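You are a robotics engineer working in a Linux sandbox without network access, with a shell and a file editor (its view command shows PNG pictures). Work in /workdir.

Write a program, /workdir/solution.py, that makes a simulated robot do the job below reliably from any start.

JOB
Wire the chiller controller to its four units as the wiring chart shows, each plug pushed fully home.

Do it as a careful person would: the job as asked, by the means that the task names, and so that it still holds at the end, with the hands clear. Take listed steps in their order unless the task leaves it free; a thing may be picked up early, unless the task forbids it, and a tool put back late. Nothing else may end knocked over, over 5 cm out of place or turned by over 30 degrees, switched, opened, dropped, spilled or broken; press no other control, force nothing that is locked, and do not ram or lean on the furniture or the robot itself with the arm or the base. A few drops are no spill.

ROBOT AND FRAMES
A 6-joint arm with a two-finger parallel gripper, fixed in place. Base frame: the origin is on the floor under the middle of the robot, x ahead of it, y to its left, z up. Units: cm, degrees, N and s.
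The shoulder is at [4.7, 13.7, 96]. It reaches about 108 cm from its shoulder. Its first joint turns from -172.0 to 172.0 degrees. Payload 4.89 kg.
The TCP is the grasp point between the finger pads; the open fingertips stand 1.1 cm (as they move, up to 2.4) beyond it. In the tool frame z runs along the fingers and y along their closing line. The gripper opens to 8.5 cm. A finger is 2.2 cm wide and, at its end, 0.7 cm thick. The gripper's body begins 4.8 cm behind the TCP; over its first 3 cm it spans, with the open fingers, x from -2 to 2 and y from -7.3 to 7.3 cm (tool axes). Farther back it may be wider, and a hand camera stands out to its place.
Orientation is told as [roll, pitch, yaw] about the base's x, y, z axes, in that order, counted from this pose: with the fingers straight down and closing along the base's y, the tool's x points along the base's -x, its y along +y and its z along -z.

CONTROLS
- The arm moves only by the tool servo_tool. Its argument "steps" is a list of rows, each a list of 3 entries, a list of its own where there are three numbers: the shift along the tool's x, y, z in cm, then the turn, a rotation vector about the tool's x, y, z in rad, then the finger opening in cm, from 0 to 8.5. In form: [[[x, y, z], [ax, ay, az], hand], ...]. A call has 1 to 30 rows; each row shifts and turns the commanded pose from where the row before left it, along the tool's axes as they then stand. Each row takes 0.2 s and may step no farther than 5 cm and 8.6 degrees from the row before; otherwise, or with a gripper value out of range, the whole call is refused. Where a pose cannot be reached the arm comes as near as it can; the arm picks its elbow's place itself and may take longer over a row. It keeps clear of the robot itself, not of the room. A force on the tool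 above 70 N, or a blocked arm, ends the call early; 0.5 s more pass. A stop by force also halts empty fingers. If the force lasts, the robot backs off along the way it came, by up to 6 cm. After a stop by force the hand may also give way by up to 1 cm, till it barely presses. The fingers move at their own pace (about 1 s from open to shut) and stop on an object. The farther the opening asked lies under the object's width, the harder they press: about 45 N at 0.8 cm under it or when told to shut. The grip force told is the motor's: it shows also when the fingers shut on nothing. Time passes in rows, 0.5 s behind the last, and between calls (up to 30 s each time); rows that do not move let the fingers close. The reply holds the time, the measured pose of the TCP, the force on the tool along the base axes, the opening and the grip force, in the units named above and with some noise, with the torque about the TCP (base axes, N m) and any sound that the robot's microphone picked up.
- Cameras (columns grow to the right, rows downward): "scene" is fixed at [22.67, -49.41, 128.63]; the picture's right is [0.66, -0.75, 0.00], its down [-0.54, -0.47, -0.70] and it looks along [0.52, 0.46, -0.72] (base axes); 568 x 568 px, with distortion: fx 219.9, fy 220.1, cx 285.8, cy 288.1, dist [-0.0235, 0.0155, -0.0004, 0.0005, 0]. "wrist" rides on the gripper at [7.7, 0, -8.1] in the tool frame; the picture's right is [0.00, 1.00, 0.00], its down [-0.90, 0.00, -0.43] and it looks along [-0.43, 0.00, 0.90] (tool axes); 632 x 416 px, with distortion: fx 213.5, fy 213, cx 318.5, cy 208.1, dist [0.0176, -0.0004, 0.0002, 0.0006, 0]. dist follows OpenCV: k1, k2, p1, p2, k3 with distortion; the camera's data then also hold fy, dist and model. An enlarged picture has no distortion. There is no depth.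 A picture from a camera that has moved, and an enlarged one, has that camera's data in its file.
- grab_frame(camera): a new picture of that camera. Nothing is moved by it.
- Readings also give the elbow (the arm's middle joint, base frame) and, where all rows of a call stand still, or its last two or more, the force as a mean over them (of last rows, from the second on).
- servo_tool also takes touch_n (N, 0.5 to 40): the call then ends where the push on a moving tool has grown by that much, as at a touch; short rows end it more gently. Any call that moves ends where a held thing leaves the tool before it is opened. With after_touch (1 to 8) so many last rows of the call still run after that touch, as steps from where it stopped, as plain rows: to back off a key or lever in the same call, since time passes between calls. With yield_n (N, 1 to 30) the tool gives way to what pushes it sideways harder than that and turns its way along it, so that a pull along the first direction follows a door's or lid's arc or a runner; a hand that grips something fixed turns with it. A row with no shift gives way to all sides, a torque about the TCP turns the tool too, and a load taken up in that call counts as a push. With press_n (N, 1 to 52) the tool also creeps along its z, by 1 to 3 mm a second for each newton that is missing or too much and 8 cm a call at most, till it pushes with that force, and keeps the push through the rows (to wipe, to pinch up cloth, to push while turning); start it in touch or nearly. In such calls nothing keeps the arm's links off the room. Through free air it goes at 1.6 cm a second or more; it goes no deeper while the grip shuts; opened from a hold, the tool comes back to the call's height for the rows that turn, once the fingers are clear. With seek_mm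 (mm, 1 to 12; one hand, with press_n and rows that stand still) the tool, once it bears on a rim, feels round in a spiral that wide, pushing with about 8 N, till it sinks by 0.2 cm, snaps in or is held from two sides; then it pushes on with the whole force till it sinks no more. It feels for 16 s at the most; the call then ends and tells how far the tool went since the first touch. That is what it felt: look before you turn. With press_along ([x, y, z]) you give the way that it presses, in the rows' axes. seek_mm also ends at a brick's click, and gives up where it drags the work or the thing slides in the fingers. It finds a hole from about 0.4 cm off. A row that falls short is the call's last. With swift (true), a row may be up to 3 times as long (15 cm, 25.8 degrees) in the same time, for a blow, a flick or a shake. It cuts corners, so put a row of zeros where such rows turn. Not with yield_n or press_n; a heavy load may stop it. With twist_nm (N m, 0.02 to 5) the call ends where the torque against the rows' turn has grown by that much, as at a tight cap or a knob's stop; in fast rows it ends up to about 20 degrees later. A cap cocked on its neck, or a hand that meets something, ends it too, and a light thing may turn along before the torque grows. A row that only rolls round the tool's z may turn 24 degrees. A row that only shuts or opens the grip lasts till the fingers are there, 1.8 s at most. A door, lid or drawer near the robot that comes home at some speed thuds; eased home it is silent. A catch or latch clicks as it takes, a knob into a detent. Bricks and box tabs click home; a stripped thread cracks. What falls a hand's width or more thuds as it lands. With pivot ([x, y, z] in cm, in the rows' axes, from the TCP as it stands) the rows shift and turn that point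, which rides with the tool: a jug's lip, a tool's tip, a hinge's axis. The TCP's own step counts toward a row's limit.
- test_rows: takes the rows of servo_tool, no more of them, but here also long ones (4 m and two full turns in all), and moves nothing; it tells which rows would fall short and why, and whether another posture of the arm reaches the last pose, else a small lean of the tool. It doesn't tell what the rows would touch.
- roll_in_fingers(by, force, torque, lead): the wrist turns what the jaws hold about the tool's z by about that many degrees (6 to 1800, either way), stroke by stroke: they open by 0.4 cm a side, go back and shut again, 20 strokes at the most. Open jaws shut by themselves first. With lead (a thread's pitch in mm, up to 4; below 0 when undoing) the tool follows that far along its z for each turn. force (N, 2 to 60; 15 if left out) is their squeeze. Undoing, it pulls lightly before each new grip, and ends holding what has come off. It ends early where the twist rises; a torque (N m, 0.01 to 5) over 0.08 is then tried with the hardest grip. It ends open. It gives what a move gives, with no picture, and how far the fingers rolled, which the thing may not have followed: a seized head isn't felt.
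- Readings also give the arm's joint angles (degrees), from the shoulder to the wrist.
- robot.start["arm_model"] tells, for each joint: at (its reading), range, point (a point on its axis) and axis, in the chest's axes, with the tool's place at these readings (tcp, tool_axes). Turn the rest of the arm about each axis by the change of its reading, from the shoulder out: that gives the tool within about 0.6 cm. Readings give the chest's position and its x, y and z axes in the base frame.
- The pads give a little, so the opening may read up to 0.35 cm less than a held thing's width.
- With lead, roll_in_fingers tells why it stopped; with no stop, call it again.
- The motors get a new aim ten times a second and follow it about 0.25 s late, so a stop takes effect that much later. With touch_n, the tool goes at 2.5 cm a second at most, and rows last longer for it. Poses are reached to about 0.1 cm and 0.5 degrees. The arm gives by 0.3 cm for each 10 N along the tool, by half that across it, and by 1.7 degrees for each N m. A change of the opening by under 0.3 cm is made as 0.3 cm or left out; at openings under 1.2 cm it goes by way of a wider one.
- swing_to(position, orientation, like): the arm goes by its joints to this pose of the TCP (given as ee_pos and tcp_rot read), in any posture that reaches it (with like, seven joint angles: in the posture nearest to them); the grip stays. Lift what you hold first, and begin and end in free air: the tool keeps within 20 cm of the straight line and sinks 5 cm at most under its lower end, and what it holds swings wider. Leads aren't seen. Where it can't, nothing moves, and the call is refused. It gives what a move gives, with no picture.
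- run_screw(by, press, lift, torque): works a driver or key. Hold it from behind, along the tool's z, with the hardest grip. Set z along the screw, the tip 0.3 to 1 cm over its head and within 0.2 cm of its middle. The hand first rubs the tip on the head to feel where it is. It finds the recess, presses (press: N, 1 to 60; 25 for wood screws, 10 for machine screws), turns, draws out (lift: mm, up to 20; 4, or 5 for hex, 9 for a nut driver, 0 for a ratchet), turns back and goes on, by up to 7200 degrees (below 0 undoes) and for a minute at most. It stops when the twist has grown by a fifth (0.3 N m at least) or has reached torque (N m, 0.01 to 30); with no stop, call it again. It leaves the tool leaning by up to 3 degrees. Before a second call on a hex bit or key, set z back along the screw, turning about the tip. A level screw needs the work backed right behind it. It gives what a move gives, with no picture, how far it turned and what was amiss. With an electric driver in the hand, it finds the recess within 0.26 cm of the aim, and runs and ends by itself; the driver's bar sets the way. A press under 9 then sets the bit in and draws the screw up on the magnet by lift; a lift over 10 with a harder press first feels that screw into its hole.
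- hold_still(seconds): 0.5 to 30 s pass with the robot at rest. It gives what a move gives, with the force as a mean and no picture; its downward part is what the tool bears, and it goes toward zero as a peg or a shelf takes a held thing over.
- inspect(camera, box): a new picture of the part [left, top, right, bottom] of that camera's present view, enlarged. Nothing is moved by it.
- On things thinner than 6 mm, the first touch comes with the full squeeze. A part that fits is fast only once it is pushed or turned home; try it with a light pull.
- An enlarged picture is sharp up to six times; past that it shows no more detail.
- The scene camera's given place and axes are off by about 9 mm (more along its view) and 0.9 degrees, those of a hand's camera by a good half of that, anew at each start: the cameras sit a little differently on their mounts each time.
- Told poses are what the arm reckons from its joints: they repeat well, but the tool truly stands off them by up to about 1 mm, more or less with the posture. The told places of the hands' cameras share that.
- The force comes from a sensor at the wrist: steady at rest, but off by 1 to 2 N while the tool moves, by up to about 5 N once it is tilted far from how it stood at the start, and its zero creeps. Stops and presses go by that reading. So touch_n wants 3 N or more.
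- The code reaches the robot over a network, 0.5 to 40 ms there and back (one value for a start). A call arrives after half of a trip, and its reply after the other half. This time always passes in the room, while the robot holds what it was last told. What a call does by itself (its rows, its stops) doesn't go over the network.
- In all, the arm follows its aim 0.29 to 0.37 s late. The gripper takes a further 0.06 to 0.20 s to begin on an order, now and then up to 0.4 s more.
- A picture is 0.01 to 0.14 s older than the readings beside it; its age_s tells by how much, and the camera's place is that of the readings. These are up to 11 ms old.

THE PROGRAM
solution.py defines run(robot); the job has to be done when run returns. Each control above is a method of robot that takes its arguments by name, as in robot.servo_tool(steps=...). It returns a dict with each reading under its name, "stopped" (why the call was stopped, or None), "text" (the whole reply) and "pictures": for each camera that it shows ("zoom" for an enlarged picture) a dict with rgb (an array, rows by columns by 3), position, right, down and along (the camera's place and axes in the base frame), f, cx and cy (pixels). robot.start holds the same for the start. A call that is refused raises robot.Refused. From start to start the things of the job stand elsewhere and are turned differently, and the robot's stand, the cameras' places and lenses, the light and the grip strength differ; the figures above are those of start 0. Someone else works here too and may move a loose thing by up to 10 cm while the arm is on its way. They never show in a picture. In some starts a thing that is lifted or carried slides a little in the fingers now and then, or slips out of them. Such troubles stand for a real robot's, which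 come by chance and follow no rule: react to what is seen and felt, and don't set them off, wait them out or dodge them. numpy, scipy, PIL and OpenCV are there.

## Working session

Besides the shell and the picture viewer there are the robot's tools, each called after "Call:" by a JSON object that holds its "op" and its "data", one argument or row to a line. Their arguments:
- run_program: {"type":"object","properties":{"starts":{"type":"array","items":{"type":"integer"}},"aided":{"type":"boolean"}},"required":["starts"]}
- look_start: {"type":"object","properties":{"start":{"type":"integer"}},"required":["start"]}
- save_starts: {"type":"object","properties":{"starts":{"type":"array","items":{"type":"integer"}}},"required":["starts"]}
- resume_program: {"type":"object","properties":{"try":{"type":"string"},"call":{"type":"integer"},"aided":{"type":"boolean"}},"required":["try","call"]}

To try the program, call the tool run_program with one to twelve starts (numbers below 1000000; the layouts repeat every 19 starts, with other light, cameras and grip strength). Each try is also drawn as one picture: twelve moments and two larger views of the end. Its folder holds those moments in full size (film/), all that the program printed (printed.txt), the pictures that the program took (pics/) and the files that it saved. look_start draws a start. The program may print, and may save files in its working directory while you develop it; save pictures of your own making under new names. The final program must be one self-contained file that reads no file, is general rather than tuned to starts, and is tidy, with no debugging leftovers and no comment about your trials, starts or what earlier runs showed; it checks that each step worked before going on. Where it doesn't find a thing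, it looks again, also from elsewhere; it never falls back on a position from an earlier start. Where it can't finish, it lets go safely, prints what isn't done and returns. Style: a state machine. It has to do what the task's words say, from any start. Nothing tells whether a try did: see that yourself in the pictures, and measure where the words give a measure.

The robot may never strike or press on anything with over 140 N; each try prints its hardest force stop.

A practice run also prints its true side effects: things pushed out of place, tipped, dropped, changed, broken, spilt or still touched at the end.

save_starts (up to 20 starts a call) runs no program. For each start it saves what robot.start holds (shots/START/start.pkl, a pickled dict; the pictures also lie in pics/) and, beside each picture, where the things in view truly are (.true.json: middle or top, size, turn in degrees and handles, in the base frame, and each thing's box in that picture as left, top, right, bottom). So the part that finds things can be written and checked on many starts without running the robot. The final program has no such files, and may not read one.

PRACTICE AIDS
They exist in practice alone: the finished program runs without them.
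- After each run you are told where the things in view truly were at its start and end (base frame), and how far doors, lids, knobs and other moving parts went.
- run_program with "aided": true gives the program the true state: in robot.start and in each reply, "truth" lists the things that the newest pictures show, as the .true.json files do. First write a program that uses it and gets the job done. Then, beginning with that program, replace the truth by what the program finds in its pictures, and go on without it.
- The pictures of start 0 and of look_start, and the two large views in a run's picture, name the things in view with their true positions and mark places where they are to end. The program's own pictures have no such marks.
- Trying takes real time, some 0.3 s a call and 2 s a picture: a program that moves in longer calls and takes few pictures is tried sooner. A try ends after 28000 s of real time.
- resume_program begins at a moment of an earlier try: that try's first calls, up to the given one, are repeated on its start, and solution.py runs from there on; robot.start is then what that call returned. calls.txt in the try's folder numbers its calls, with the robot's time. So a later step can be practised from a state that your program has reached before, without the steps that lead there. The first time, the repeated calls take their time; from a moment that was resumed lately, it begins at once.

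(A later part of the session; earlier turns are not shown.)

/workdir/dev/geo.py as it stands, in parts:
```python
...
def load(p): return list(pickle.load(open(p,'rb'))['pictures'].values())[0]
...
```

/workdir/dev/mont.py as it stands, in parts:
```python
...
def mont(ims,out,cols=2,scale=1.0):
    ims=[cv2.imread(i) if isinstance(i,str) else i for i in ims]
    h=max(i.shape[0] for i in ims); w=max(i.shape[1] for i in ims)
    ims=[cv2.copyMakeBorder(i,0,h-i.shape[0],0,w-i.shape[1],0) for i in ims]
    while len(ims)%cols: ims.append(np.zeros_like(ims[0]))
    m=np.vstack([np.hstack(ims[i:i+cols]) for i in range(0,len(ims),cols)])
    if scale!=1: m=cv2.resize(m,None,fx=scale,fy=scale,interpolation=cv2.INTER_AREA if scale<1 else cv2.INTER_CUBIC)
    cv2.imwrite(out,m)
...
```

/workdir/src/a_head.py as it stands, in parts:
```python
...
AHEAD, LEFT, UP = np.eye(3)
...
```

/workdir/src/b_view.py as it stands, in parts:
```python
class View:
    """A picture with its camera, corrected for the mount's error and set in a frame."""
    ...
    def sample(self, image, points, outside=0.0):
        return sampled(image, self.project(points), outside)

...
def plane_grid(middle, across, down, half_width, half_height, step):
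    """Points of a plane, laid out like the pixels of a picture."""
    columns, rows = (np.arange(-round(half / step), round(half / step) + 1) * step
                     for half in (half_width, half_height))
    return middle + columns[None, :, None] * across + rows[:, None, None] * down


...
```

View /tmp/m.png

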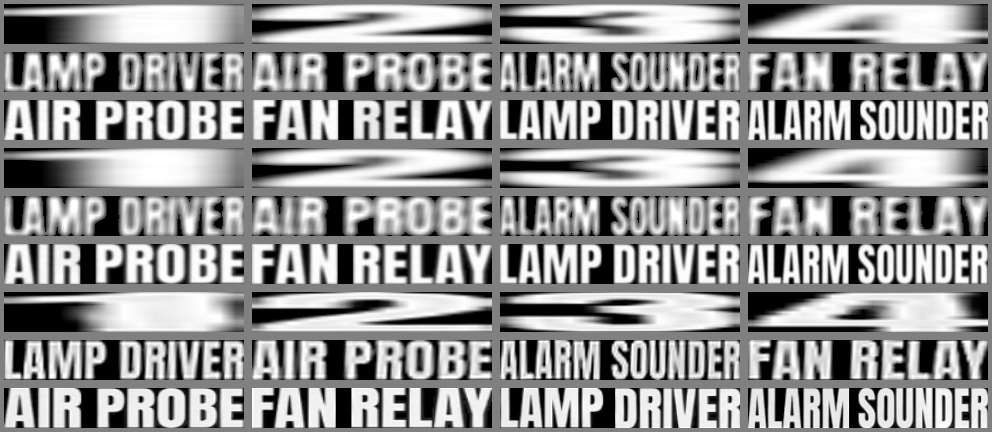

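```bash
cd /workdir && ls && ls src dev runs && wc -l src/* && cat src/a_head.py src/b_view.py src/c_arm.py
```

```text
dev
pics
runs
shots
solution.py
src
start0
dev:
base.py
cal0.py
geo.py
hue.py
mont.py
plugdim.py
t1.py

runs:
002_start1
003_start0
004_start0
005_start0
006_start0
007_start13
007_start2
008_start1
008_start12
008_start14
008_start17
008_start18
008_start5
008_start6
008_start7
008_start8

src:
a_head.py
b_view.py
c_arm.py
d_equipment.py
e_chart.py
f_plugs.py
t_survey.py
   69 src/a_head.py
   76 src/b_view.py
   99 src/c_arm.py
   97 src/d_equipment.py
   85 src/e_chart.py
  151 src/f_plugs.py
   44 src/t_survey.py
  621 total
"""Wire the chiller controller to its four units as the wiring chart shows.

The hand camera finds the controller, is calibrated on its ports, and reads the
chart and the units' labels. Then the plugs are fitted one by one: choose, grasp,
carry, aim, push home, release. At the end every plug is looked at once more.

Once the controller is found, everything is in the bench frame: the origin is on
the bench under the middle of the controller's front, x runs into the sockets,
y to the left and z up. Lengths are in cm, forces in N and angles in degrees.
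"""
import itertools

import cv2
import numpy as np
from scipy.optimize import least_squares, linear_sum_assignment
from scipy.spatial.transform import Rotation

AHEAD, LEFT, UP = np.eye(3)

# The hand, in the tool frame.
CAMERA_PLACE = np.array([7.7, 0.0, -8.1])
CAMERA_SIGHT = np.array([-0.43, 0.0, 0.903])
PICTURE_SIZE = np.array([632, 416])
FINGER_ROW = 235
WIDE_OPEN = 8.5

# The equipment.
ROUGH_BENCH_HEIGHT = 75.0
REACH = 115.0
CONTROLLER_SIZE = np.array([8.0, 19.0, 9.6])
UNIT_SIZE = np.array([7.5, 8.0, 8.0])
PORT_PITCH = 4.4
SOCKET_HEIGHT = 3.0
HUE_BANDS = {"red": (-14, 13), "yellow": (39, 68), "green": (110, 165), "blue": (208, 238)}

# A plug, about the middle of its body, with x towards the pin.
BODY_HALF = np.array([1.5, 0.8, 0.85])
BODY_ROUNDING = 0.3
PIN_LENGTH = 0.95
CONE_LENGTH = 1.2
CONE_RADII = (0.48, 0.3)


class Trouble(Exception):
    """The job cannot go on."""


def turned(yaw=0.0, pitch=0.0, roll=0.0):
    """Axes turned left by yaw, nose up by pitch and about their x by roll."""
    return Rotation.from_euler("xyz", [roll, -pitch, yaw], degrees=True).as_matrix()


def hand_axes(yaw=0.0, lean=0.0):
    """Tool axes with the fingers down, the camera facing yaw and the hand leaning back."""
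    return turned(yaw, lean) @ np.diag([-1.0, 1.0, -1.0])


def bearing(vector):
    return float(np.degrees(np.arctan2(vector[1], vector[0])))


def wrapped(angle):
    return (angle + 180.0) % 360.0 - 180.0


def disc(diameter):
    size = int(round(diameter)) | 1
    return cv2.getStructuringElement(cv2.MORPH_ELLIPSE, (size, size))


class View:
    """A picture with its camera, corrected for the mount's error and set in a frame."""

    def __init__(self, picture, origin=np.zeros(3), frame=np.eye(3), mount=np.zeros(6), white=np.ones(3)):
        told = np.column_stack([picture[key] for key in ("right", "down", "along")])
        told = frame.T @ Rotation.from_matrix(told).as_matrix()
        self.picture = picture
        self.eye = frame.T @ (picture["position"] - origin) + told @ mount[:3]
        self.axes = told @ Rotation.from_rotvec(mount[3:]).as_matrix()
        self.focal = np.array([picture["f"], picture.get("fy", picture["f"])])
        self.centre = np.array([picture["cx"], picture["cy"]])
        self.dist = np.array(picture.get("dist", np.zeros(5)), float)
        self.white = white

    @property
    def rgb(self):
        return (self.picture["rgb"] / self.white).astype(np.float32)

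    @property
    def grey(self):
        return self.rgb.mean(axis=2)

    def project(self, points):
        local = (np.asarray(points) - self.eye) @ self.axes
        depth = np.maximum(local[..., 2], 1e-3)
        x, y = np.clip(local[..., 0] / depth, -2.5, 2.5), np.clip(local[..., 1] / depth, -2.5, 2.5)
        k1, k2, p1, p2, _ = self.dist
        r = x * x + y * y
        gain = 1 + k1 * r + k2 * r * r
        bent = (x * gain + 2 * p1 * x * y + p2 * (r + 2 * x * x),
                y * gain + 2 * p2 * x * y + p1 * (r + 2 * y * y))
        return np.stack(bent, axis=-1) * self.focal + self.centre

    def meet(self, pixels, axis, level):
        """Where the pixels' rays meet the plane on which the given coordinate equals level."""
        flat = (np.reshape(pixels, (-1, 1, 2)) - self.centre) / self.focal
        flat = cv2.undistortPoints(flat, np.eye(3), self.dist).reshape(-1, 2)
        rays = np.column_stack([flat, np.ones(len(flat))]) @ self.axes.T
        runs = (level - self.eye[axis]) / rays[:, axis]
        return self.eye + rays * np.where(runs > 0, runs, 1e4)[:, None]

    def sample(self, image, points, outside=0.0):
        return sampled(image, self.project(points), outside)

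    def shows(self, point, margin=12):
        pixel = self.project(point)
        return bool(np.all(pixel > margin) and np.all(pixel < PICTURE_SIZE - margin))

    def colour_masks(self, least=0.36):
        hue, saturation, value = cv2.split(cv2.cvtColor(cv2.GaussianBlur(self.rgb, (0, 0), 0.6), cv2.COLOR_RGB2HSV))
        hue = (hue + 30) % 360 - 30
        vivid = (saturation > least) & (saturation * value > 22)
        return {colour: (vivid & (hue > low) & (hue < high)).astype(np.float32)
                for colour, (low, high) in HUE_BANDS.items()}


def sampled(image, pixels, outside=0.0):
    pixels = pixels.astype(np.float32)
    return cv2.remap(image, pixels[..., 0], pixels[..., 1], cv2.INTER_LINEAR, borderValue=outside)


def plane_grid(middle, across, down, half_width, half_height, step):
    """Points of a plane, laid out like the pixels of a picture."""
    columns, rows = (np.arange(-round(half / step), round(half / step) + 1) * step
                     for half in (half_width, half_height))
    return middle + columns[None, :, None] * across + rows[:, None, None] * down


def white_of(picture):
    """The colour that grey things have in this camera."""
    pixels = picture["rgb"].reshape(-1, 3).astype(float)
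    top = pixels.max(axis=1)
    greys = pixels[(np.ptp(pixels, axis=1) < 0.25 * top) & (top > 50) & (top < 245)]
    return np.median(greys / greys.mean(axis=1, keepdims=True), axis=0) if len(greys) else np.ones(3)


class Arm:
    """Moves the hand to poses of the working frame and takes pictures in it."""

    def __init__(self, robot):
        self.robot = robot
        self.reading = robot.start
        self.origin, self.frame = np.zeros(3), np.eye(3)
        self.mount = np.zeros(6)
        self.white = white_of(robot.start["pictures"]["wrist"])
        self.opening = min(float(self.reading["width"]), WIDE_OPEN)
        self.goal, self.goal_axes = self.place, self.axes
        self.lens = robot.start["pictures"]["wrist"]

    def set_frame(self, origin, yaw):
        """Work in a frame that is given in the present one."""
        turn = turned(yaw)
        self.goal, self.goal_axes = turn.T @ (self.goal - origin), turn.T @ self.goal_axes
        self.origin, self.frame = self.origin + self.frame @ origin, self.frame @ turn

    @property
    def place(self):
        return self.frame.T @ (np.array(self.reading["ee_pos"]) - self.origin)

    @property
    def axes(self):
        roll, pitch, yaw = self.reading["tcp_rot"]
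        return self.frame.T @ turned(yaw, -pitch, roll) @ hand_axes()

    @property
    def force(self):
        return self.frame.T @ np.array(self.reading.get("mean force", self.reading["force"]))

    @property
    def width(self):
        return self.reading["width"]

    def rows_through(self, poses, step, turn):
        rows, place, axes = [], self.goal, self.goal_axes
        for next_place, next_axes in poses:
            spin = Rotation.from_matrix(axes.T @ next_axes).as_rotvec()
            count = max(np.linalg.norm(next_place - place) / step, np.degrees(np.linalg.norm(spin)) / turn)
            count = max(1, int(np.ceil(count)))
            shift = (next_place - place) / count
            for _ in range(count):
                row = [(axes.T @ shift).tolist(), (spin / count).tolist(), self.opening]
                place, axes = place + shift, axes @ Rotation.from_rotvec(spin / count).as_matrix()
                rows.append((row, place, axes))
        return rows

    def still_row(self):
        return [[0.0, 0.0, 0.0], [0.0, 0.0, 0.0], self.opening]

    def follow(self, poses, step=4.0, turn=7.0, rest=2, **options):
        """Go through the poses in straight lines. False if the move was stopped."""
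        rows = self.rows_through(poses, step, turn)
        for first in range(0, len(rows), 28):
            part = rows[first:first + 28]
            pause = [self.still_row()] * (rest if first + 28 >= len(rows) else 0)
            self.reading = self.robot.servo_tool(steps=[row for row, _, _ in part] + pause, **options)
            self.goal, self.goal_axes = part[-1][1:]
            if self.reading["stopped"]:
                self.goal, self.goal_axes = self.place, self.axes
                return False
        return True

    def move(self, place, axes=None, **options):
        return self.follow([(place, self.goal_axes if axes is None else axes)], **options)

    def grip(self, opening):
        self.opening = float(opening)
        self.reading = self.robot.servo_tool(steps=[self.still_row()] * 3)

    def view(self, picture):
        return View(picture, self.origin, self.frame, self.mount, self.white)

    def look(self, point=None, zoom=1.0):
        """A hand camera picture, enlarged round the point if one is given."""
        if point is None:
            return self.view(self.robot.grab_frame(camera="wrist")["pictures"]["wrist"])
        sight = self.frame @ self.axes
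        camera = dict(self.lens, position=self.origin + self.frame @ self.place + sight @ CAMERA_PLACE,
                      right=sight[:, 1], along=sight @ CAMERA_SIGHT, down=np.cross(sight @ CAMERA_SIGHT, sight[:, 1]))
        half = PICTURE_SIZE / zoom / 2
        middle = np.clip(self.view(camera).project(point), half, PICTURE_SIZE - half)
        box = [int(round(edge)) for edge in (*(middle - half), *(middle + half))]
        return self.view(self.robot.inspect(camera="wrist", box=box)["pictures"]["zoom"])


def pose_facing(point, distance, yaw=0.0, lean=20.0):
    """The hand's pose that has the point in the middle of the camera's picture."""
    axes = hand_axes(yaw, lean)
    return point - axes @ (CAMERA_PLACE + distance * CAMERA_SIGHT), axes


def pose_with_camera_at(eye, yaw=0.0, lean=0.0):
    axes = hand_axes(yaw, lean)
    return eye - axes @ CAMERA_PLACE, axes
```

```bash
cd /workdir && cat src/d_equipment.py src/e_chart.py
```

```text
def bearing_of_leads(view):
    """The direction from the robot in which things of the leads' colours lie."""
    angles = []
    for mask in view.colour_masks().values():
        thin = mask - cv2.morphologyEx(mask, cv2.MORPH_OPEN, disc(9))
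        pixels = np.argwhere(thin > 0)[:, ::-1].astype(float)
        if len(pixels):
            points = view.meet(pixels, 2, ROUGH_BENCH_HEIGHT)
            distance = np.hypot(points[:, 0], points[:, 1])
            angles += [[bearing(point) for point in points[(distance > 35) & (distance < REACH)]]]
    medians = [np.median(group) for group in angles if len(group) > 5]
    return float(np.median(medians)) if medians else None


def dark_boxes(view):
    """Guesses (middle of the port row, yaw) for dark things of the controller's size."""
    step = 0.4
    level = ROUGH_BENCH_HEIGHT + CONTROLLER_SIZE[2] / 2
    grid = plane_grid(np.array([0.0, 0.0, level]), AHEAD, LEFT, REACH, REACH, step)
    grey = view.sample(view.grey[:FINGER_ROW], grid, outside=np.nan)
    guesses = []
    for share in (0.55, 0.7, 0.42):
        dark = cv2.morphologyEx((grey < share * np.nanmedian(grey)).astype(np.uint8), cv2.MORPH_CLOSE, disc(3))
        dark = cv2.morphologyEx(dark, cv2.MORPH_OPEN, disc(5 / step))
        for outline in cv2.findContours(dark, cv2.RETR_EXTERNAL, cv2.CHAIN_APPROX_SIMPLE)[0]:
            (column, row), sides, angle = cv2.minAreaRect(outline)
            middle = grid[int(row), int(column)]
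            yaw = angle if sides[0] < sides[1] else angle + 90
            yaw += 180 * (abs(wrapped(yaw - bearing(middle))) > 90)
            fits = 16 < max(sides) * step < 30 and 6 < min(sides) * step < 22 and np.hypot(*middle[:2]) > 40
            port_row = middle + turned(yaw) @ [-CONTROLLER_SIZE[0] / 2, 0, SOCKET_HEIGHT - CONTROLLER_SIZE[2] / 2]
            if fits and all(np.linalg.norm(port_row - other) > 6 for other, _ in guesses):
                guesses.append((port_row, wrapped(yaw)))
    return guesses


def socket_marks(view, middle, ringed, half_width, half_height, yaw=0.0, step=0.03):
    """(likeness, pixel) of what looks like a socket on the upright plane through middle, best first.

    A port is a bright ring on a dark face, a unit's socket a dark hole in a light one."""
    rim = round(0.55 / step)
    radius = np.hypot(*np.mgrid[-rim:rim + 1, -rim:rim + 1]) * step
    pattern = np.exp(-((radius - 0.37) / 0.06) ** 2) if ringed else 1 / (1 + np.exp((0.33 - radius) / 0.025))
    across = -turned(yaw)[:, 1]
    grid = plane_grid(middle, across, -UP, half_width + 0.55, half_height + 0.55, step)
    face = view.sample(view.grey, grid)
    score = cv2.matchTemplate(face, pattern.astype(np.float32), cv2.TM_CCOEFF_NORMED)
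    contrast = cv2.matchTemplate(face, (pattern - pattern.mean()).astype(np.float32), cv2.TM_CCORR)
    peaks = (score == cv2.dilate(score, disc(rim * 2))) & (score > 0.55) & (contrast > 8 * pattern.var() * pattern.size)
    marks = []
    for row, column in np.argwhere(peaks[1:-1, 1:-1]) + 1:
        down, right = ((a - c) / (2 * (a - 2 * b + c) - 1e-9)
                       for a, b, c in (score[row - 1:row + 2, column], score[row, column - 1:column + 2]))
        point = grid[row + rim, column + rim] + step * (right * across - down * UP)
        if view.shows(point, 6):
            marks.append((float(score[row, column]), view.project(point)))
    return sorted(marks, key=lambda mark: -mark[0])


def ports_about(middle, yaw):
    return middle + np.outer((1.5 - np.arange(4)) * PORT_PITCH, turned(yaw)[:, 1])


def find_port_row(view, middle, yaw):
    """The middle and yaw of four evenly spaced ports near a guess, or None."""
    marks = socket_marks(view, middle, True, 15.0, 7.0, yaw, step=0.05)[:14]
    best = None
    for four in itertools.combinations(sorted(marks, key=lambda mark: -mark[1][0]), 4):
        pixels = np.array([pixel for _, pixel in four])
        gaps = np.diff(pixels, axis=0)
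        length = np.linalg.norm(gaps.mean(axis=0))
        wanted = PORT_PITCH * view.focal[0] / np.linalg.norm(middle - view.eye)
        if np.abs(gaps - gaps.mean(axis=0)).max() > 0.15 * length or not 0.7 < length / wanted < 1.3:
            continue
        fit = least_squares(lambda x: (view.project(ports_about(x[:3], x[3])) - pixels).ravel(), [*middle, yaw])
        likeness = sum(score for score, _ in four)
        if np.abs(fit.fun).max() < 1.5 and (best is None or likeness > best[0]):
            best = likeness, fit.x[:3], fit.x[3]
    return best and best[1:]


def adjust(arm, sightings, sockets):
    """Fit the camera's mount and the sockets (ports first) to sightings (picture, socket, pixel)."""
    def misses(x):
        points = x[6:].reshape(-1, 3)
        seen = [View(picture, arm.origin, arm.frame, x[:6]).project(points[index]) - pixel
                for picture, index, pixel in sightings]
        steps = np.diff(points[:4], axis=0)
        return np.concatenate([np.ravel(seen) / 0.5, x[:3] / 0.6, x[3:6] / 0.015,
                               (steps - steps.mean(axis=0)).ravel() / 0.01, steps[:, 2] / 0.005,
                               (np.linalg.norm(steps, axis=1) - PORT_PITCH) / 0.004, (points[4:, 2] - points[0, 2]) / 0.05])

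    fit = least_squares(misses, np.concatenate([arm.mount, np.ravel(sockets)]), loss="soft_l1", f_scale=2.0)
    typical_miss = 0.5 * np.median(np.abs(fit.fun[:2 * len(sightings)]))
    return fit.x[:6], fit.x[6:].reshape(-1, 3), typical_miss


def ink_of(patch, bright=False):
    """The print in a patch as values from 0 to 1, cut to its extent; None if there is none."""
    patch = patch if bright else -patch
    ground, full = np.percentile(patch, [30, 99])
    if full - ground < 25:
        return None
    ink = np.clip((patch - ground) / (full - ground), 0, 1)
    count, labels, boxes, _ = cv2.connectedComponentsWithStats((ink > 0.5).astype(np.uint8))
    inside = [label for label, (x, y, w, h, area) in enumerate(boxes)
              if label and area > 20 and min(x, y) > 0 and x + w < ink.shape[1] and y + h < ink.shape[0]]
    if not inside:
        return None
    kept = np.isin(labels, inside).astype(np.uint8)
    return cropped(ink * cv2.dilate(kept, disc(5)))


def cropped(ink):
    x, y, w, h = cv2.boundingRect((ink > 0.5).astype(np.uint8))
    return ink[y:y + h, x:x + w]


def in_one_line(ink):
    """The lines of a label set one after the other, as the chart prints them."""
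    printed = np.flatnonzero(ink.max(axis=1) > 0.5)
    words = []
    for rows in np.split(printed, np.flatnonzero(np.diff(printed) > 1) + 1):
        word = cropped(ink[rows[0]:rows[-1] + 1])
        words += [cv2.resize(word, (max(1, round(40 * word.shape[1] / word.shape[0])), 40)), np.zeros((40, 11), word.dtype)]
    return np.hstack(words[:-1])


def pair_up(wanted, offered, size):
    """For each wanted print the index of the offered one that reads the same, or None if in doubt."""
    def shape(ink):
        small = cv2.GaussianBlur(cv2.resize(ink, size, interpolation=cv2.INTER_AREA), (0, 0), 1.2).ravel()
        return (small - small.mean()) / (small.std() * np.sqrt(small.size) + 1e-9)

    if any(ink is None for ink in [*wanted, *offered]):
        return None
    likeness = np.array([[shape(a) @ shape(b) for b in offered] for a in wanted])
    rows, columns = linear_sum_assignment(-likeness)
    totals = sorted(likeness[rows, order].sum() for order in itertools.permutations(columns))
    return list(columns) if likeness[rows, columns].min() > 0.45 and totals[-1] - totals[-2] > 0.25 else None


def print_over_socket(view, socket, is_port):
    """The number over a port or the name over a unit's socket."""
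    middle, half_width, half_height = (2.1, 1.6, 1.45) if is_port else (2.65, 3.5, 2.0)
    face = view.sample(view.grey, plane_grid(socket + middle * UP, -LEFT, -UP, half_width, half_height, 0.03))
    ink = ink_of(face, bright=is_port)
    return ink if ink is None or is_port else in_one_line(ink)


def chart_rows(view):
    """(colour, port number's print, unit name's print) for each of the chart's rows, or None."""
    bars = []
    for colour, mask in view.colour_masks().items():
        count, labels, boxes, _ = cv2.connectedComponentsWithStats(mask.astype(np.uint8))
        found = []
        for label in np.flatnonzero(boxes[1:, 2] > 60) + 1:
            pixels = np.argwhere(labels == label)[:, ::-1].astype(np.float32)
            middle = pixels.mean(axis=0)
            along = np.linalg.svd(pixels - middle, full_matrices=False)[2][0]
            along *= -np.sign(along[0])
            runs, offsets = (pixels - middle) @ along, (pixels - middle) @ [along[1], -along[0]]
            behind_the_row = view.meet(middle, 2, 0.0)[0, 0] > 0
            if behind_the_row and np.ptp(offsets) < 0.2 * np.ptp(runs):
                found.append((np.ptp(runs), middle + np.outer([runs.min(), runs.max()], along)))
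        if not found:
            return None
        bars.append((colour, max(found, key=lambda bar: bar[0])[1]))
    bars.sort(key=lambda bar: -bar[1][:, 1].mean())
    sheet = np.array([[(0.0, row), (1.0, row)] for row in range(len(bars))]).reshape(-1, 2)
    to_picture = cv2.findHomography(sheet, np.concatenate([ends for _, ends in bars]))[0]
    if to_picture is None:
        return None

    def field(left, right, top, bottom, columns):
        grid = np.dstack(np.meshgrid(np.linspace(left, right, columns), np.linspace(top, bottom, 70)))
        return sampled(view.grey, cv2.perspectiveTransform(grid, to_picture))

    return [(colour, ink_of(field(-0.235, -0.02, row - 0.58, row + 0.2, 70), bright=True),
             ink_of(field(1.015, 1.72, row - 0.54, row + 0.14, 320))) for row, (colour, _) in enumerate(bars)]
```

```bash
cd /workdir && cat src/f_plugs.py src/t_survey.py dev/t1.py dev/mont.py
```

```text
class Plug:
    """A plug's colour and pose: the middle of its body, and axes with x towards the pin."""

    def __init__(self, colour, place, axes):
        self.colour, self.place, self.axes = colour, np.asarray(place, float), axes

    @property
    def yaw(self):
        return bearing(self.axes[:, 0])

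    @property
    def tip(self):
        return self.at([BODY_HALF[0] + PIN_LENGTH, 0, 0])

    def at(self, points):
        return self.place + np.asarray(points) @ self.axes.T

    def moved(self, place, axes):
        """This plug in the frame that the given pose is told in."""
        return Plug(self.colour, place + axes @ self.place, axes @ self.axes)

    def relative_to(self, place, axes):
        return self.moved(-axes.T @ place, axes.T)


def plug_surfaces():
    """Points on a plug's two convex parts: the rounded body and the cone behind it."""
    height, spin = np.linspace(-1, 1, 700), np.arange(700) * 2.39996
    ball = np.column_stack([np.sqrt(1 - height ** 2) * np.cos(spin), np.sqrt(1 - height ** 2) * np.sin(spin), height])
    body = np.where(ball < 0, -1, 1) * (BODY_HALF - BODY_ROUNDING) + BODY_ROUNDING * ball
    cone = [[-BODY_HALF[0] - back, radius * np.cos(angle), radius * np.sin(angle)]
            for back, radius in zip((0, CONE_LENGTH), CONE_RADII) for angle in np.radians(np.arange(0, 360, 12))]
    return body, np.array(cone)


PLUG_SURFACES = plug_surfaces()


def plug_outline(view, plug):
    """Points of the plug (in its own frame) that lie on its outline, and the picture's normals there."""
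    clouds = [view.project(plug.at(surface)).astype(np.float32) for surface in PLUG_SURFACES]
    hulls = [cv2.convexHull(cloud, returnPoints=False).ravel() for cloud in clouds]
    points, normals = [], []
    for part, count in ((0, 72), (1, 24)):
        loop = np.append(hulls[part], hulls[part][0])
        pixels, surface = clouds[part][loop], PLUG_SURFACES[part][loop]
        sides = np.diff(pixels, axis=0)
        lengths = np.linalg.norm(sides, axis=1) + 1e-9
        run = np.concatenate([[0], np.cumsum(lengths)])
        for distance in (np.arange(count) + 0.5) * run[-1] / count:
            side = np.searchsorted(run, distance) - 1
            share = (distance - run[side]) / lengths[side]
            pixel = pixels[side] + share * sides[side]
            point = surface[side] + share * (surface[side + 1] - surface[side])
            covered = cv2.pointPolygonTest(clouds[1 - part][hulls[1 - part]], tuple(map(float, pixel)), True) > -2
            on_cable = point[0] < 0.02 - BODY_HALF[0] - CONE_LENGTH and abs(point[1]) < 0.24
            if not covered and not on_cable:
                normal = np.array([sides[side][1], -sides[side][0]]) / lengths[side]
                points.append(point)
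                normals.append(normal * np.sign(normal @ (pixel - pixels.mean(axis=0))))
    return np.array(points), np.array(normals)


def fit_plug(view, guess, spread, searches=(0.45, 0.25, 0.12, 0.12)):
    """Fit a plug's outline to the picture: (plug, share of the outline that is confirmed).

    spread tells how far it may be from the guess, along and about its own axes."""
    masks = view.colour_masks(0.3)
    own = cv2.dilate(masks[guess.colour], disc(5))
    others = sum(mask for colour, mask in masks.items() if colour != guess.colour)
    vividness = cv2.GaussianBlur(np.ptp(view.rgb, axis=2) * own * (others == 0), (0, 0), 0.8)
    scale = view.focal[0] / max((guess.place - view.eye) @ view.axes[:, 2], 1.0)
    spread = np.array(spread, float)

    def posed(x):
        return Plug(guess.colour, guess.at(x[:3]), guess.axes @ Rotation.from_rotvec(np.radians(x[3:])).as_matrix())

    change, confirmed = np.zeros(6), 0.0
    for search in searches:
        points, normals = plug_outline(view, posed(change))
        if len(points) < 20:
            return guess, 0.0
        steps = np.arange(-search * scale - 2, search * scale + 2, 0.25)
        lines = view.project(posed(change).at(points))[:, None] + steps[None, :, None] * normals[:, None]
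        profiles = sampled(vividness, lines)
        falls = profiles[:, :-8] - profiles[:, 8:]
        best = falls.argmax(axis=1)
        found = (falls.max(axis=1) > 5) & (best > 0) & (best < falls.shape[1] - 1)
        if found.sum() < 12:
            return guess, 0.0
        edges = lines[np.arange(len(best)), best + 4]

        def misses(x):
            return ((view.project(posed(x).at(points)) - edges) * normals).sum(axis=1)[found] / scale

        def costs(x):
            miss = misses(x) / (0.2 * search)
            return np.concatenate([np.sign(miss) * np.sqrt(np.log1p(miss ** 2)) * 0.2 * search / 0.04, x / spread])

        change = least_squares(costs, change, x_scale=spread, max_nfev=20).x
        confirmed = np.sum(np.abs(misses(change)) < max(0.06, 1.0 / scale)) / len(points)
    return posed(change), float(confirmed)


LYING_SPREAD = (0.6, 0.6, 0.03, 1.0, 1.0, 15.0)
PLUG_INSIDE = np.array([(x, y) for x in (-1.2, -0.6, 0, 0.6, 1.2) for y in (-0.55, 0, 0.55)]
                       + [(x, 0) for x in (-1.8, -2.1, -2.4, -2.7, -3.1, -3.5)] * 2)
PLUG_OUTSIDE = np.array([(x, y) for x in (-1, 0, 1) for y in (-1.4, 1.4)] + [(2.2, y) for y in (-0.5, 0, 0.5)] * 2
                        + [(x, y) for x in (-2.3, -3.0) for y in (-0.8, 0.8)])


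def loose_plugs(view, middle, half_size, seated):
    """(confirmed share, plug) for the plugs that lie on the bench round middle, best first."""
    step = 0.1
    grid = plane_grid(np.array([*middle[:2], BODY_HALF[2]]), AHEAD, LEFT, *half_size, step)
    masks = view.colour_masks()
    for plug in seated:
        corners = view.project(plug.at(PLUG_SURFACES[0] * 1.15)).astype(np.int32)
        cv2.fillConvexPoly(masks[plug.colour], cv2.convexHull(corners), 0.0)
    maps = {colour: view.sample(mask, grid) * (grid[..., 0] < CONTROLLER_SIZE[0]) for colour, mask in masks.items()}
    shifts = np.array(list(itertools.product(np.arange(-6, 7, 2.0), repeat=2)))
    yaws = np.arange(0, 360, 10.0)
    turns = np.array([turned(yaw)[:2, :2] for yaw in yaws])
    found = []
    for colour, own in maps.items():
        covered = np.maximum(own, 0.6 * np.minimum(sum(maps.values()) - own, 1))
        density = cv2.GaussianBlur(own, (0, 0), 0.55 / step)
        for seed in np.argwhere((density > 0.42) & (density == cv2.dilate(density, disc(1.4 / step)))):
            def mean_over(image, pattern):
                pixels = seed[::-1] + shifts[:, None, None] + np.einsum("aij,pj->api", turns, pattern / step)
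                return sampled(image, pixels.reshape(-1, len(pattern), 2)).mean(axis=1)

            score = mean_over(covered, PLUG_INSIDE) - mean_over(own, PLUG_OUTSIDE)
            shift, turn = divmod(int(score.argmax()), len(yaws))
            if score.max() > 0.5:
                guess = Plug(colour, grid[tuple(seed)] + step * np.append(shifts[shift], 0), turned(yaws[turn]))
                plug, confirmed = fit_plug(view, guess, LYING_SPREAD, (0.5, 0.25))
                if confirmed > 0.45:
                    found.append((confirmed, plug))
    return distinct(found)


def distinct(found):
    """Of sightings (merit, plug) of the same plug, the best one each; best first."""
    kept = []
    for merit, plug in sorted(found, key=lambda item: -item[0]):
        if all(other.colour != plug.colour or np.linalg.norm(other.place - plug.place) > 1.45 for _, other in kept):
            kept.append((merit, plug))
    return kept


import pickle
def run(robot):
    arm = Arm(robot)
    sc = robot.start['pictures']['scene']
    head = bearing_of_leads(View(sc, white=white_of(sc)))
    print('heading', head)
    arm.move(*pose_with_camera_at(turned(head) @ [50, 0, 116], head, 20))
    v = arm.look(); g = dark_boxes(v); print('boxes', g)
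    for middle, yaw in g:
        arm.move(*pose_facing(middle, 34, yaw, 25))
        found = find_port_row(arm.look(middle, 2.2), middle, yaw); print('row', found)
        if found: break
    middle, yaw = found
    arm.set_frame(middle - SOCKET_HEIGHT * UP, yaw)
    sockets = list(ports_about(SOCKET_HEIGHT * UP, 0)); sightings = []
    def sight(view, idx, w=1.3):
        for i in idx:
            m = socket_marks(view, sockets[i], i < 4, w, w)
            if m and m[0][0] > .7: sightings.append((view.picture, i, m[0][1]))
            else: print('miss', i, m[:1])
    for yaw, lean, d in [(0, 0, 25), (-35, 20, 26), (0, 42, 26), (35, 20, 26), (0, 20, 22)]:
        arm.move(*pose_facing(SOCKET_HEIGHT * UP, d, yaw, lean)); sight(arm.look(SOCKET_HEIGHT * UP, d / 8), range(4))
    arm.mount, s, miss = adjust(arm, sightings, sockets); sockets = list(s); print(arm.mount.round(3), s.round(2), miss)
    arm.move(*pose_with_camera_at(np.array([-26, 0, 32]), 0, 45))
    pics = {}
    marks = []
    for side in (1, -1):
        mid = np.array([s[:, 0].mean(), side * 27, s[0, 2]]); v = arm.look(mid, 2.6); pics[f'row{side}'] = v.picture
        marks += [(sc, v.meet(px, 0, mid[0])[0]) for sc, px in socket_marks(v, mid, False, 16, 1.0, step=.05)]
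    marks.sort(key=lambda m: -m[0]); print([(round(a, 2), b.round(1).tolist()) for a, b in marks])
    pics['chart0'] = arm.look().picture; pics['chart'] = arm.look(np.array([14, 0, 14]), 2.2).picture
    sockets += sorted([b for _, b in marks[:4]], key=lambda p: -p[1])
    for i in range(4, 8):
        for yaw in (-22, 0, 22):
            ok = arm.move(*pose_facing(sockets[i], 24, yaw, 32 if yaw == 0 else 20)); v = arm.look(sockets[i] + UP, 5); sight(v, [i]); pics[f'u{i}_{yaw}'] = v.picture
            if not ok or np.linalg.norm(arm.place - arm.goal) > .3: print('short', i, yaw, arm.reading['stopped'])
    arm.mount, s, miss = adjust(arm, sightings, sockets)
    yaw = bearing(s[0] - s[3]) - 90; o = s[:4].mean(0) - SOCKET_HEIGHT * UP
    arm.set_frame(o, yaw); s = (s - o) @ turned(yaw)
    print('RESULT', arm.mount.round(3), 'origin', arm.origin.round(2), 'yaw', round(bearing(arm.frame[:, 0]), 2), 'miss', round(miss, 2), s[4:].round(2).tolist(), (s[0, 1] - s[3, 1]).round(3))
    for y in (22, 0, -22):
        arm.move(*pose_with_camera_at(np.array([-17, y, 36]), 0, 0)); pics[f'top{y}'] = arm.look(np.array([-16, y, 0]), 1.9).picture
    pickle.dump(dict(pics=pics, origin=arm.origin, frame=arm.frame, mount=arm.mount, white=arm.white, sockets=s), open('survey.pkl', 'wb'))
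import sys,glob,json,time; sys.path[:0]=['dev','.']
from mont import mont
import pickle,numpy as np,cv2
exec(''.join(open(f).read() for f in sorted(glob.glob('src/[a-f]_*.py'))))
np.set_printoptions(precision=2,suppress=True,linewidth=170)
tiles=[]
for f in sorted(glob.glob('runs/00[78]_*/survey.pkl')):
    d=pickle.load(open(f,'rb')); n=int(f.split('start')[1].split('/')[0])
    V={k:View(p,d['origin'],d['frame'],d['mount'],d['white']) for k,p in d['pics'].items()}
    t=time.time()
    found=distinct(sum([loose_plugs(V[f'top{y}'],np.array([-16,y]),(16,17),[]) for y in (22,0,-22)],[]))
    T=[x for x in json.load(open(f'shots/{n}/pics/000_scene.true.json'))['things'] if 'plug' in x['name']]
    out=[]
    for m,p in found:
        w=d['origin']+d['frame']@p.at([-.13,0,0]); tt=min(T,key=lambda x:np.linalg.norm(w-x['centre']))
        out.append(f"{p.colour[0]}{m:.2f}/{np.linalg.norm((w-tt['centre'])[:2]):.2f}/{wrapped(p.yaw-45-tt['yaw']-90):.0f}")
    print(n,len(found),' '.join(out),round(time.time()-t,1))
    rows=chart_rows(V['chart']); names=[print_over_socket(V[f'u{i}_0'],d['sockets'][i],False) for i in range(4,8)]
    if rows is None: print('  no rows'); continue
    print('   ',[r[0] for r in rows],pair_up([r[2] for r in rows],names,(128,16)))
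    if len(tiles)<36: tiles+=[cv2.resize((x*255).astype(np.uint8),(240,40)) if x is not None else np.zeros((40,240),np.uint8) for x in [r[1] for r in rows]+[r[2] for r in rows]+names]
mont([cv2.copyMakeBorder(t,4,4,4,4,0,value=128) for t in tiles],'/tmp/m.png',4)
import sys,cv2,numpy as np
def mont(ims,out,cols=2,scale=1.0):
    ims=[cv2.imread(i) if isinstance(i,str) else i for i in ims]
    h=max(i.shape[0] for i in ims); w=max(i.shape[1] for i in ims)
    ims=[cv2.copyMakeBorder(i,0,h-i.shape[0],0,w-i.shape[1],0) for i in ims]
    while len(ims)%cols: ims.append(np.zeros_like(ims[0]))
    m=np.vstack([np.hstack(ims[i:i+cols]) for i in range(0,len(ims),cols)])
    if scale!=1: m=cv2.resize(m,None,fx=scale,fy=scale,interpolation=cv2.INTER_AREA if scale<1 else cv2.INTER_CUBIC)
    cv2.imwrite(out,m)
if __name__=='__main__':
    mont(sys.argv[3:],'/tmp/m.png',int(sys.argv[1]),float(sys.argv[2]))
```

```bash
cd /workdir && cat > dev/tops.py <<'EOF'
import sys,glob,json,time; sys.path[:0]=['dev','.']
from mont import mont
import pickle,numpy as np,cv2
exec(''.join(open(f).read() for f in sorted(glob.glob('src/[a-f]_*.py'))))
ims=[]
for f in sorted(glob.glob('runs/00[78]_*/survey.pkl')):
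    d=pickle.load(open(f,'rb')); n=int(f.split('start')[1].split('/')[0])
    V={k:View(p,d['origin'],d['frame'],d['mount'],d['white']) for k,p in d['pics'].items()}
    grid=plane_grid(np.array([-12,0,0.3]),-LEFT,-AHEAD,42,21,0.11)
    out=np.zeros(grid.shape,np.float32)
    for y in (22,0,-22):
        im=V[f'top{y}'].sample(V[f'top{y}'].rgb,grid)
        m=(np.abs(grid[...,1]-y)<=11)|((y>0)&(grid[...,1]>y))|((y<0)&(grid[...,1]<y))
        out[m]=im[m]
    out=np.clip(out,0,255).astype(np.uint8)[...,::-1].copy()
    cv2.putText(out,str(n),(5,25),0,.8,(255,255,255),2)
    ims.append(out)
mont(ims,'/tmp/m.png',2)
EOF
python3 dev/tops.py
```

```text
(no output)
```

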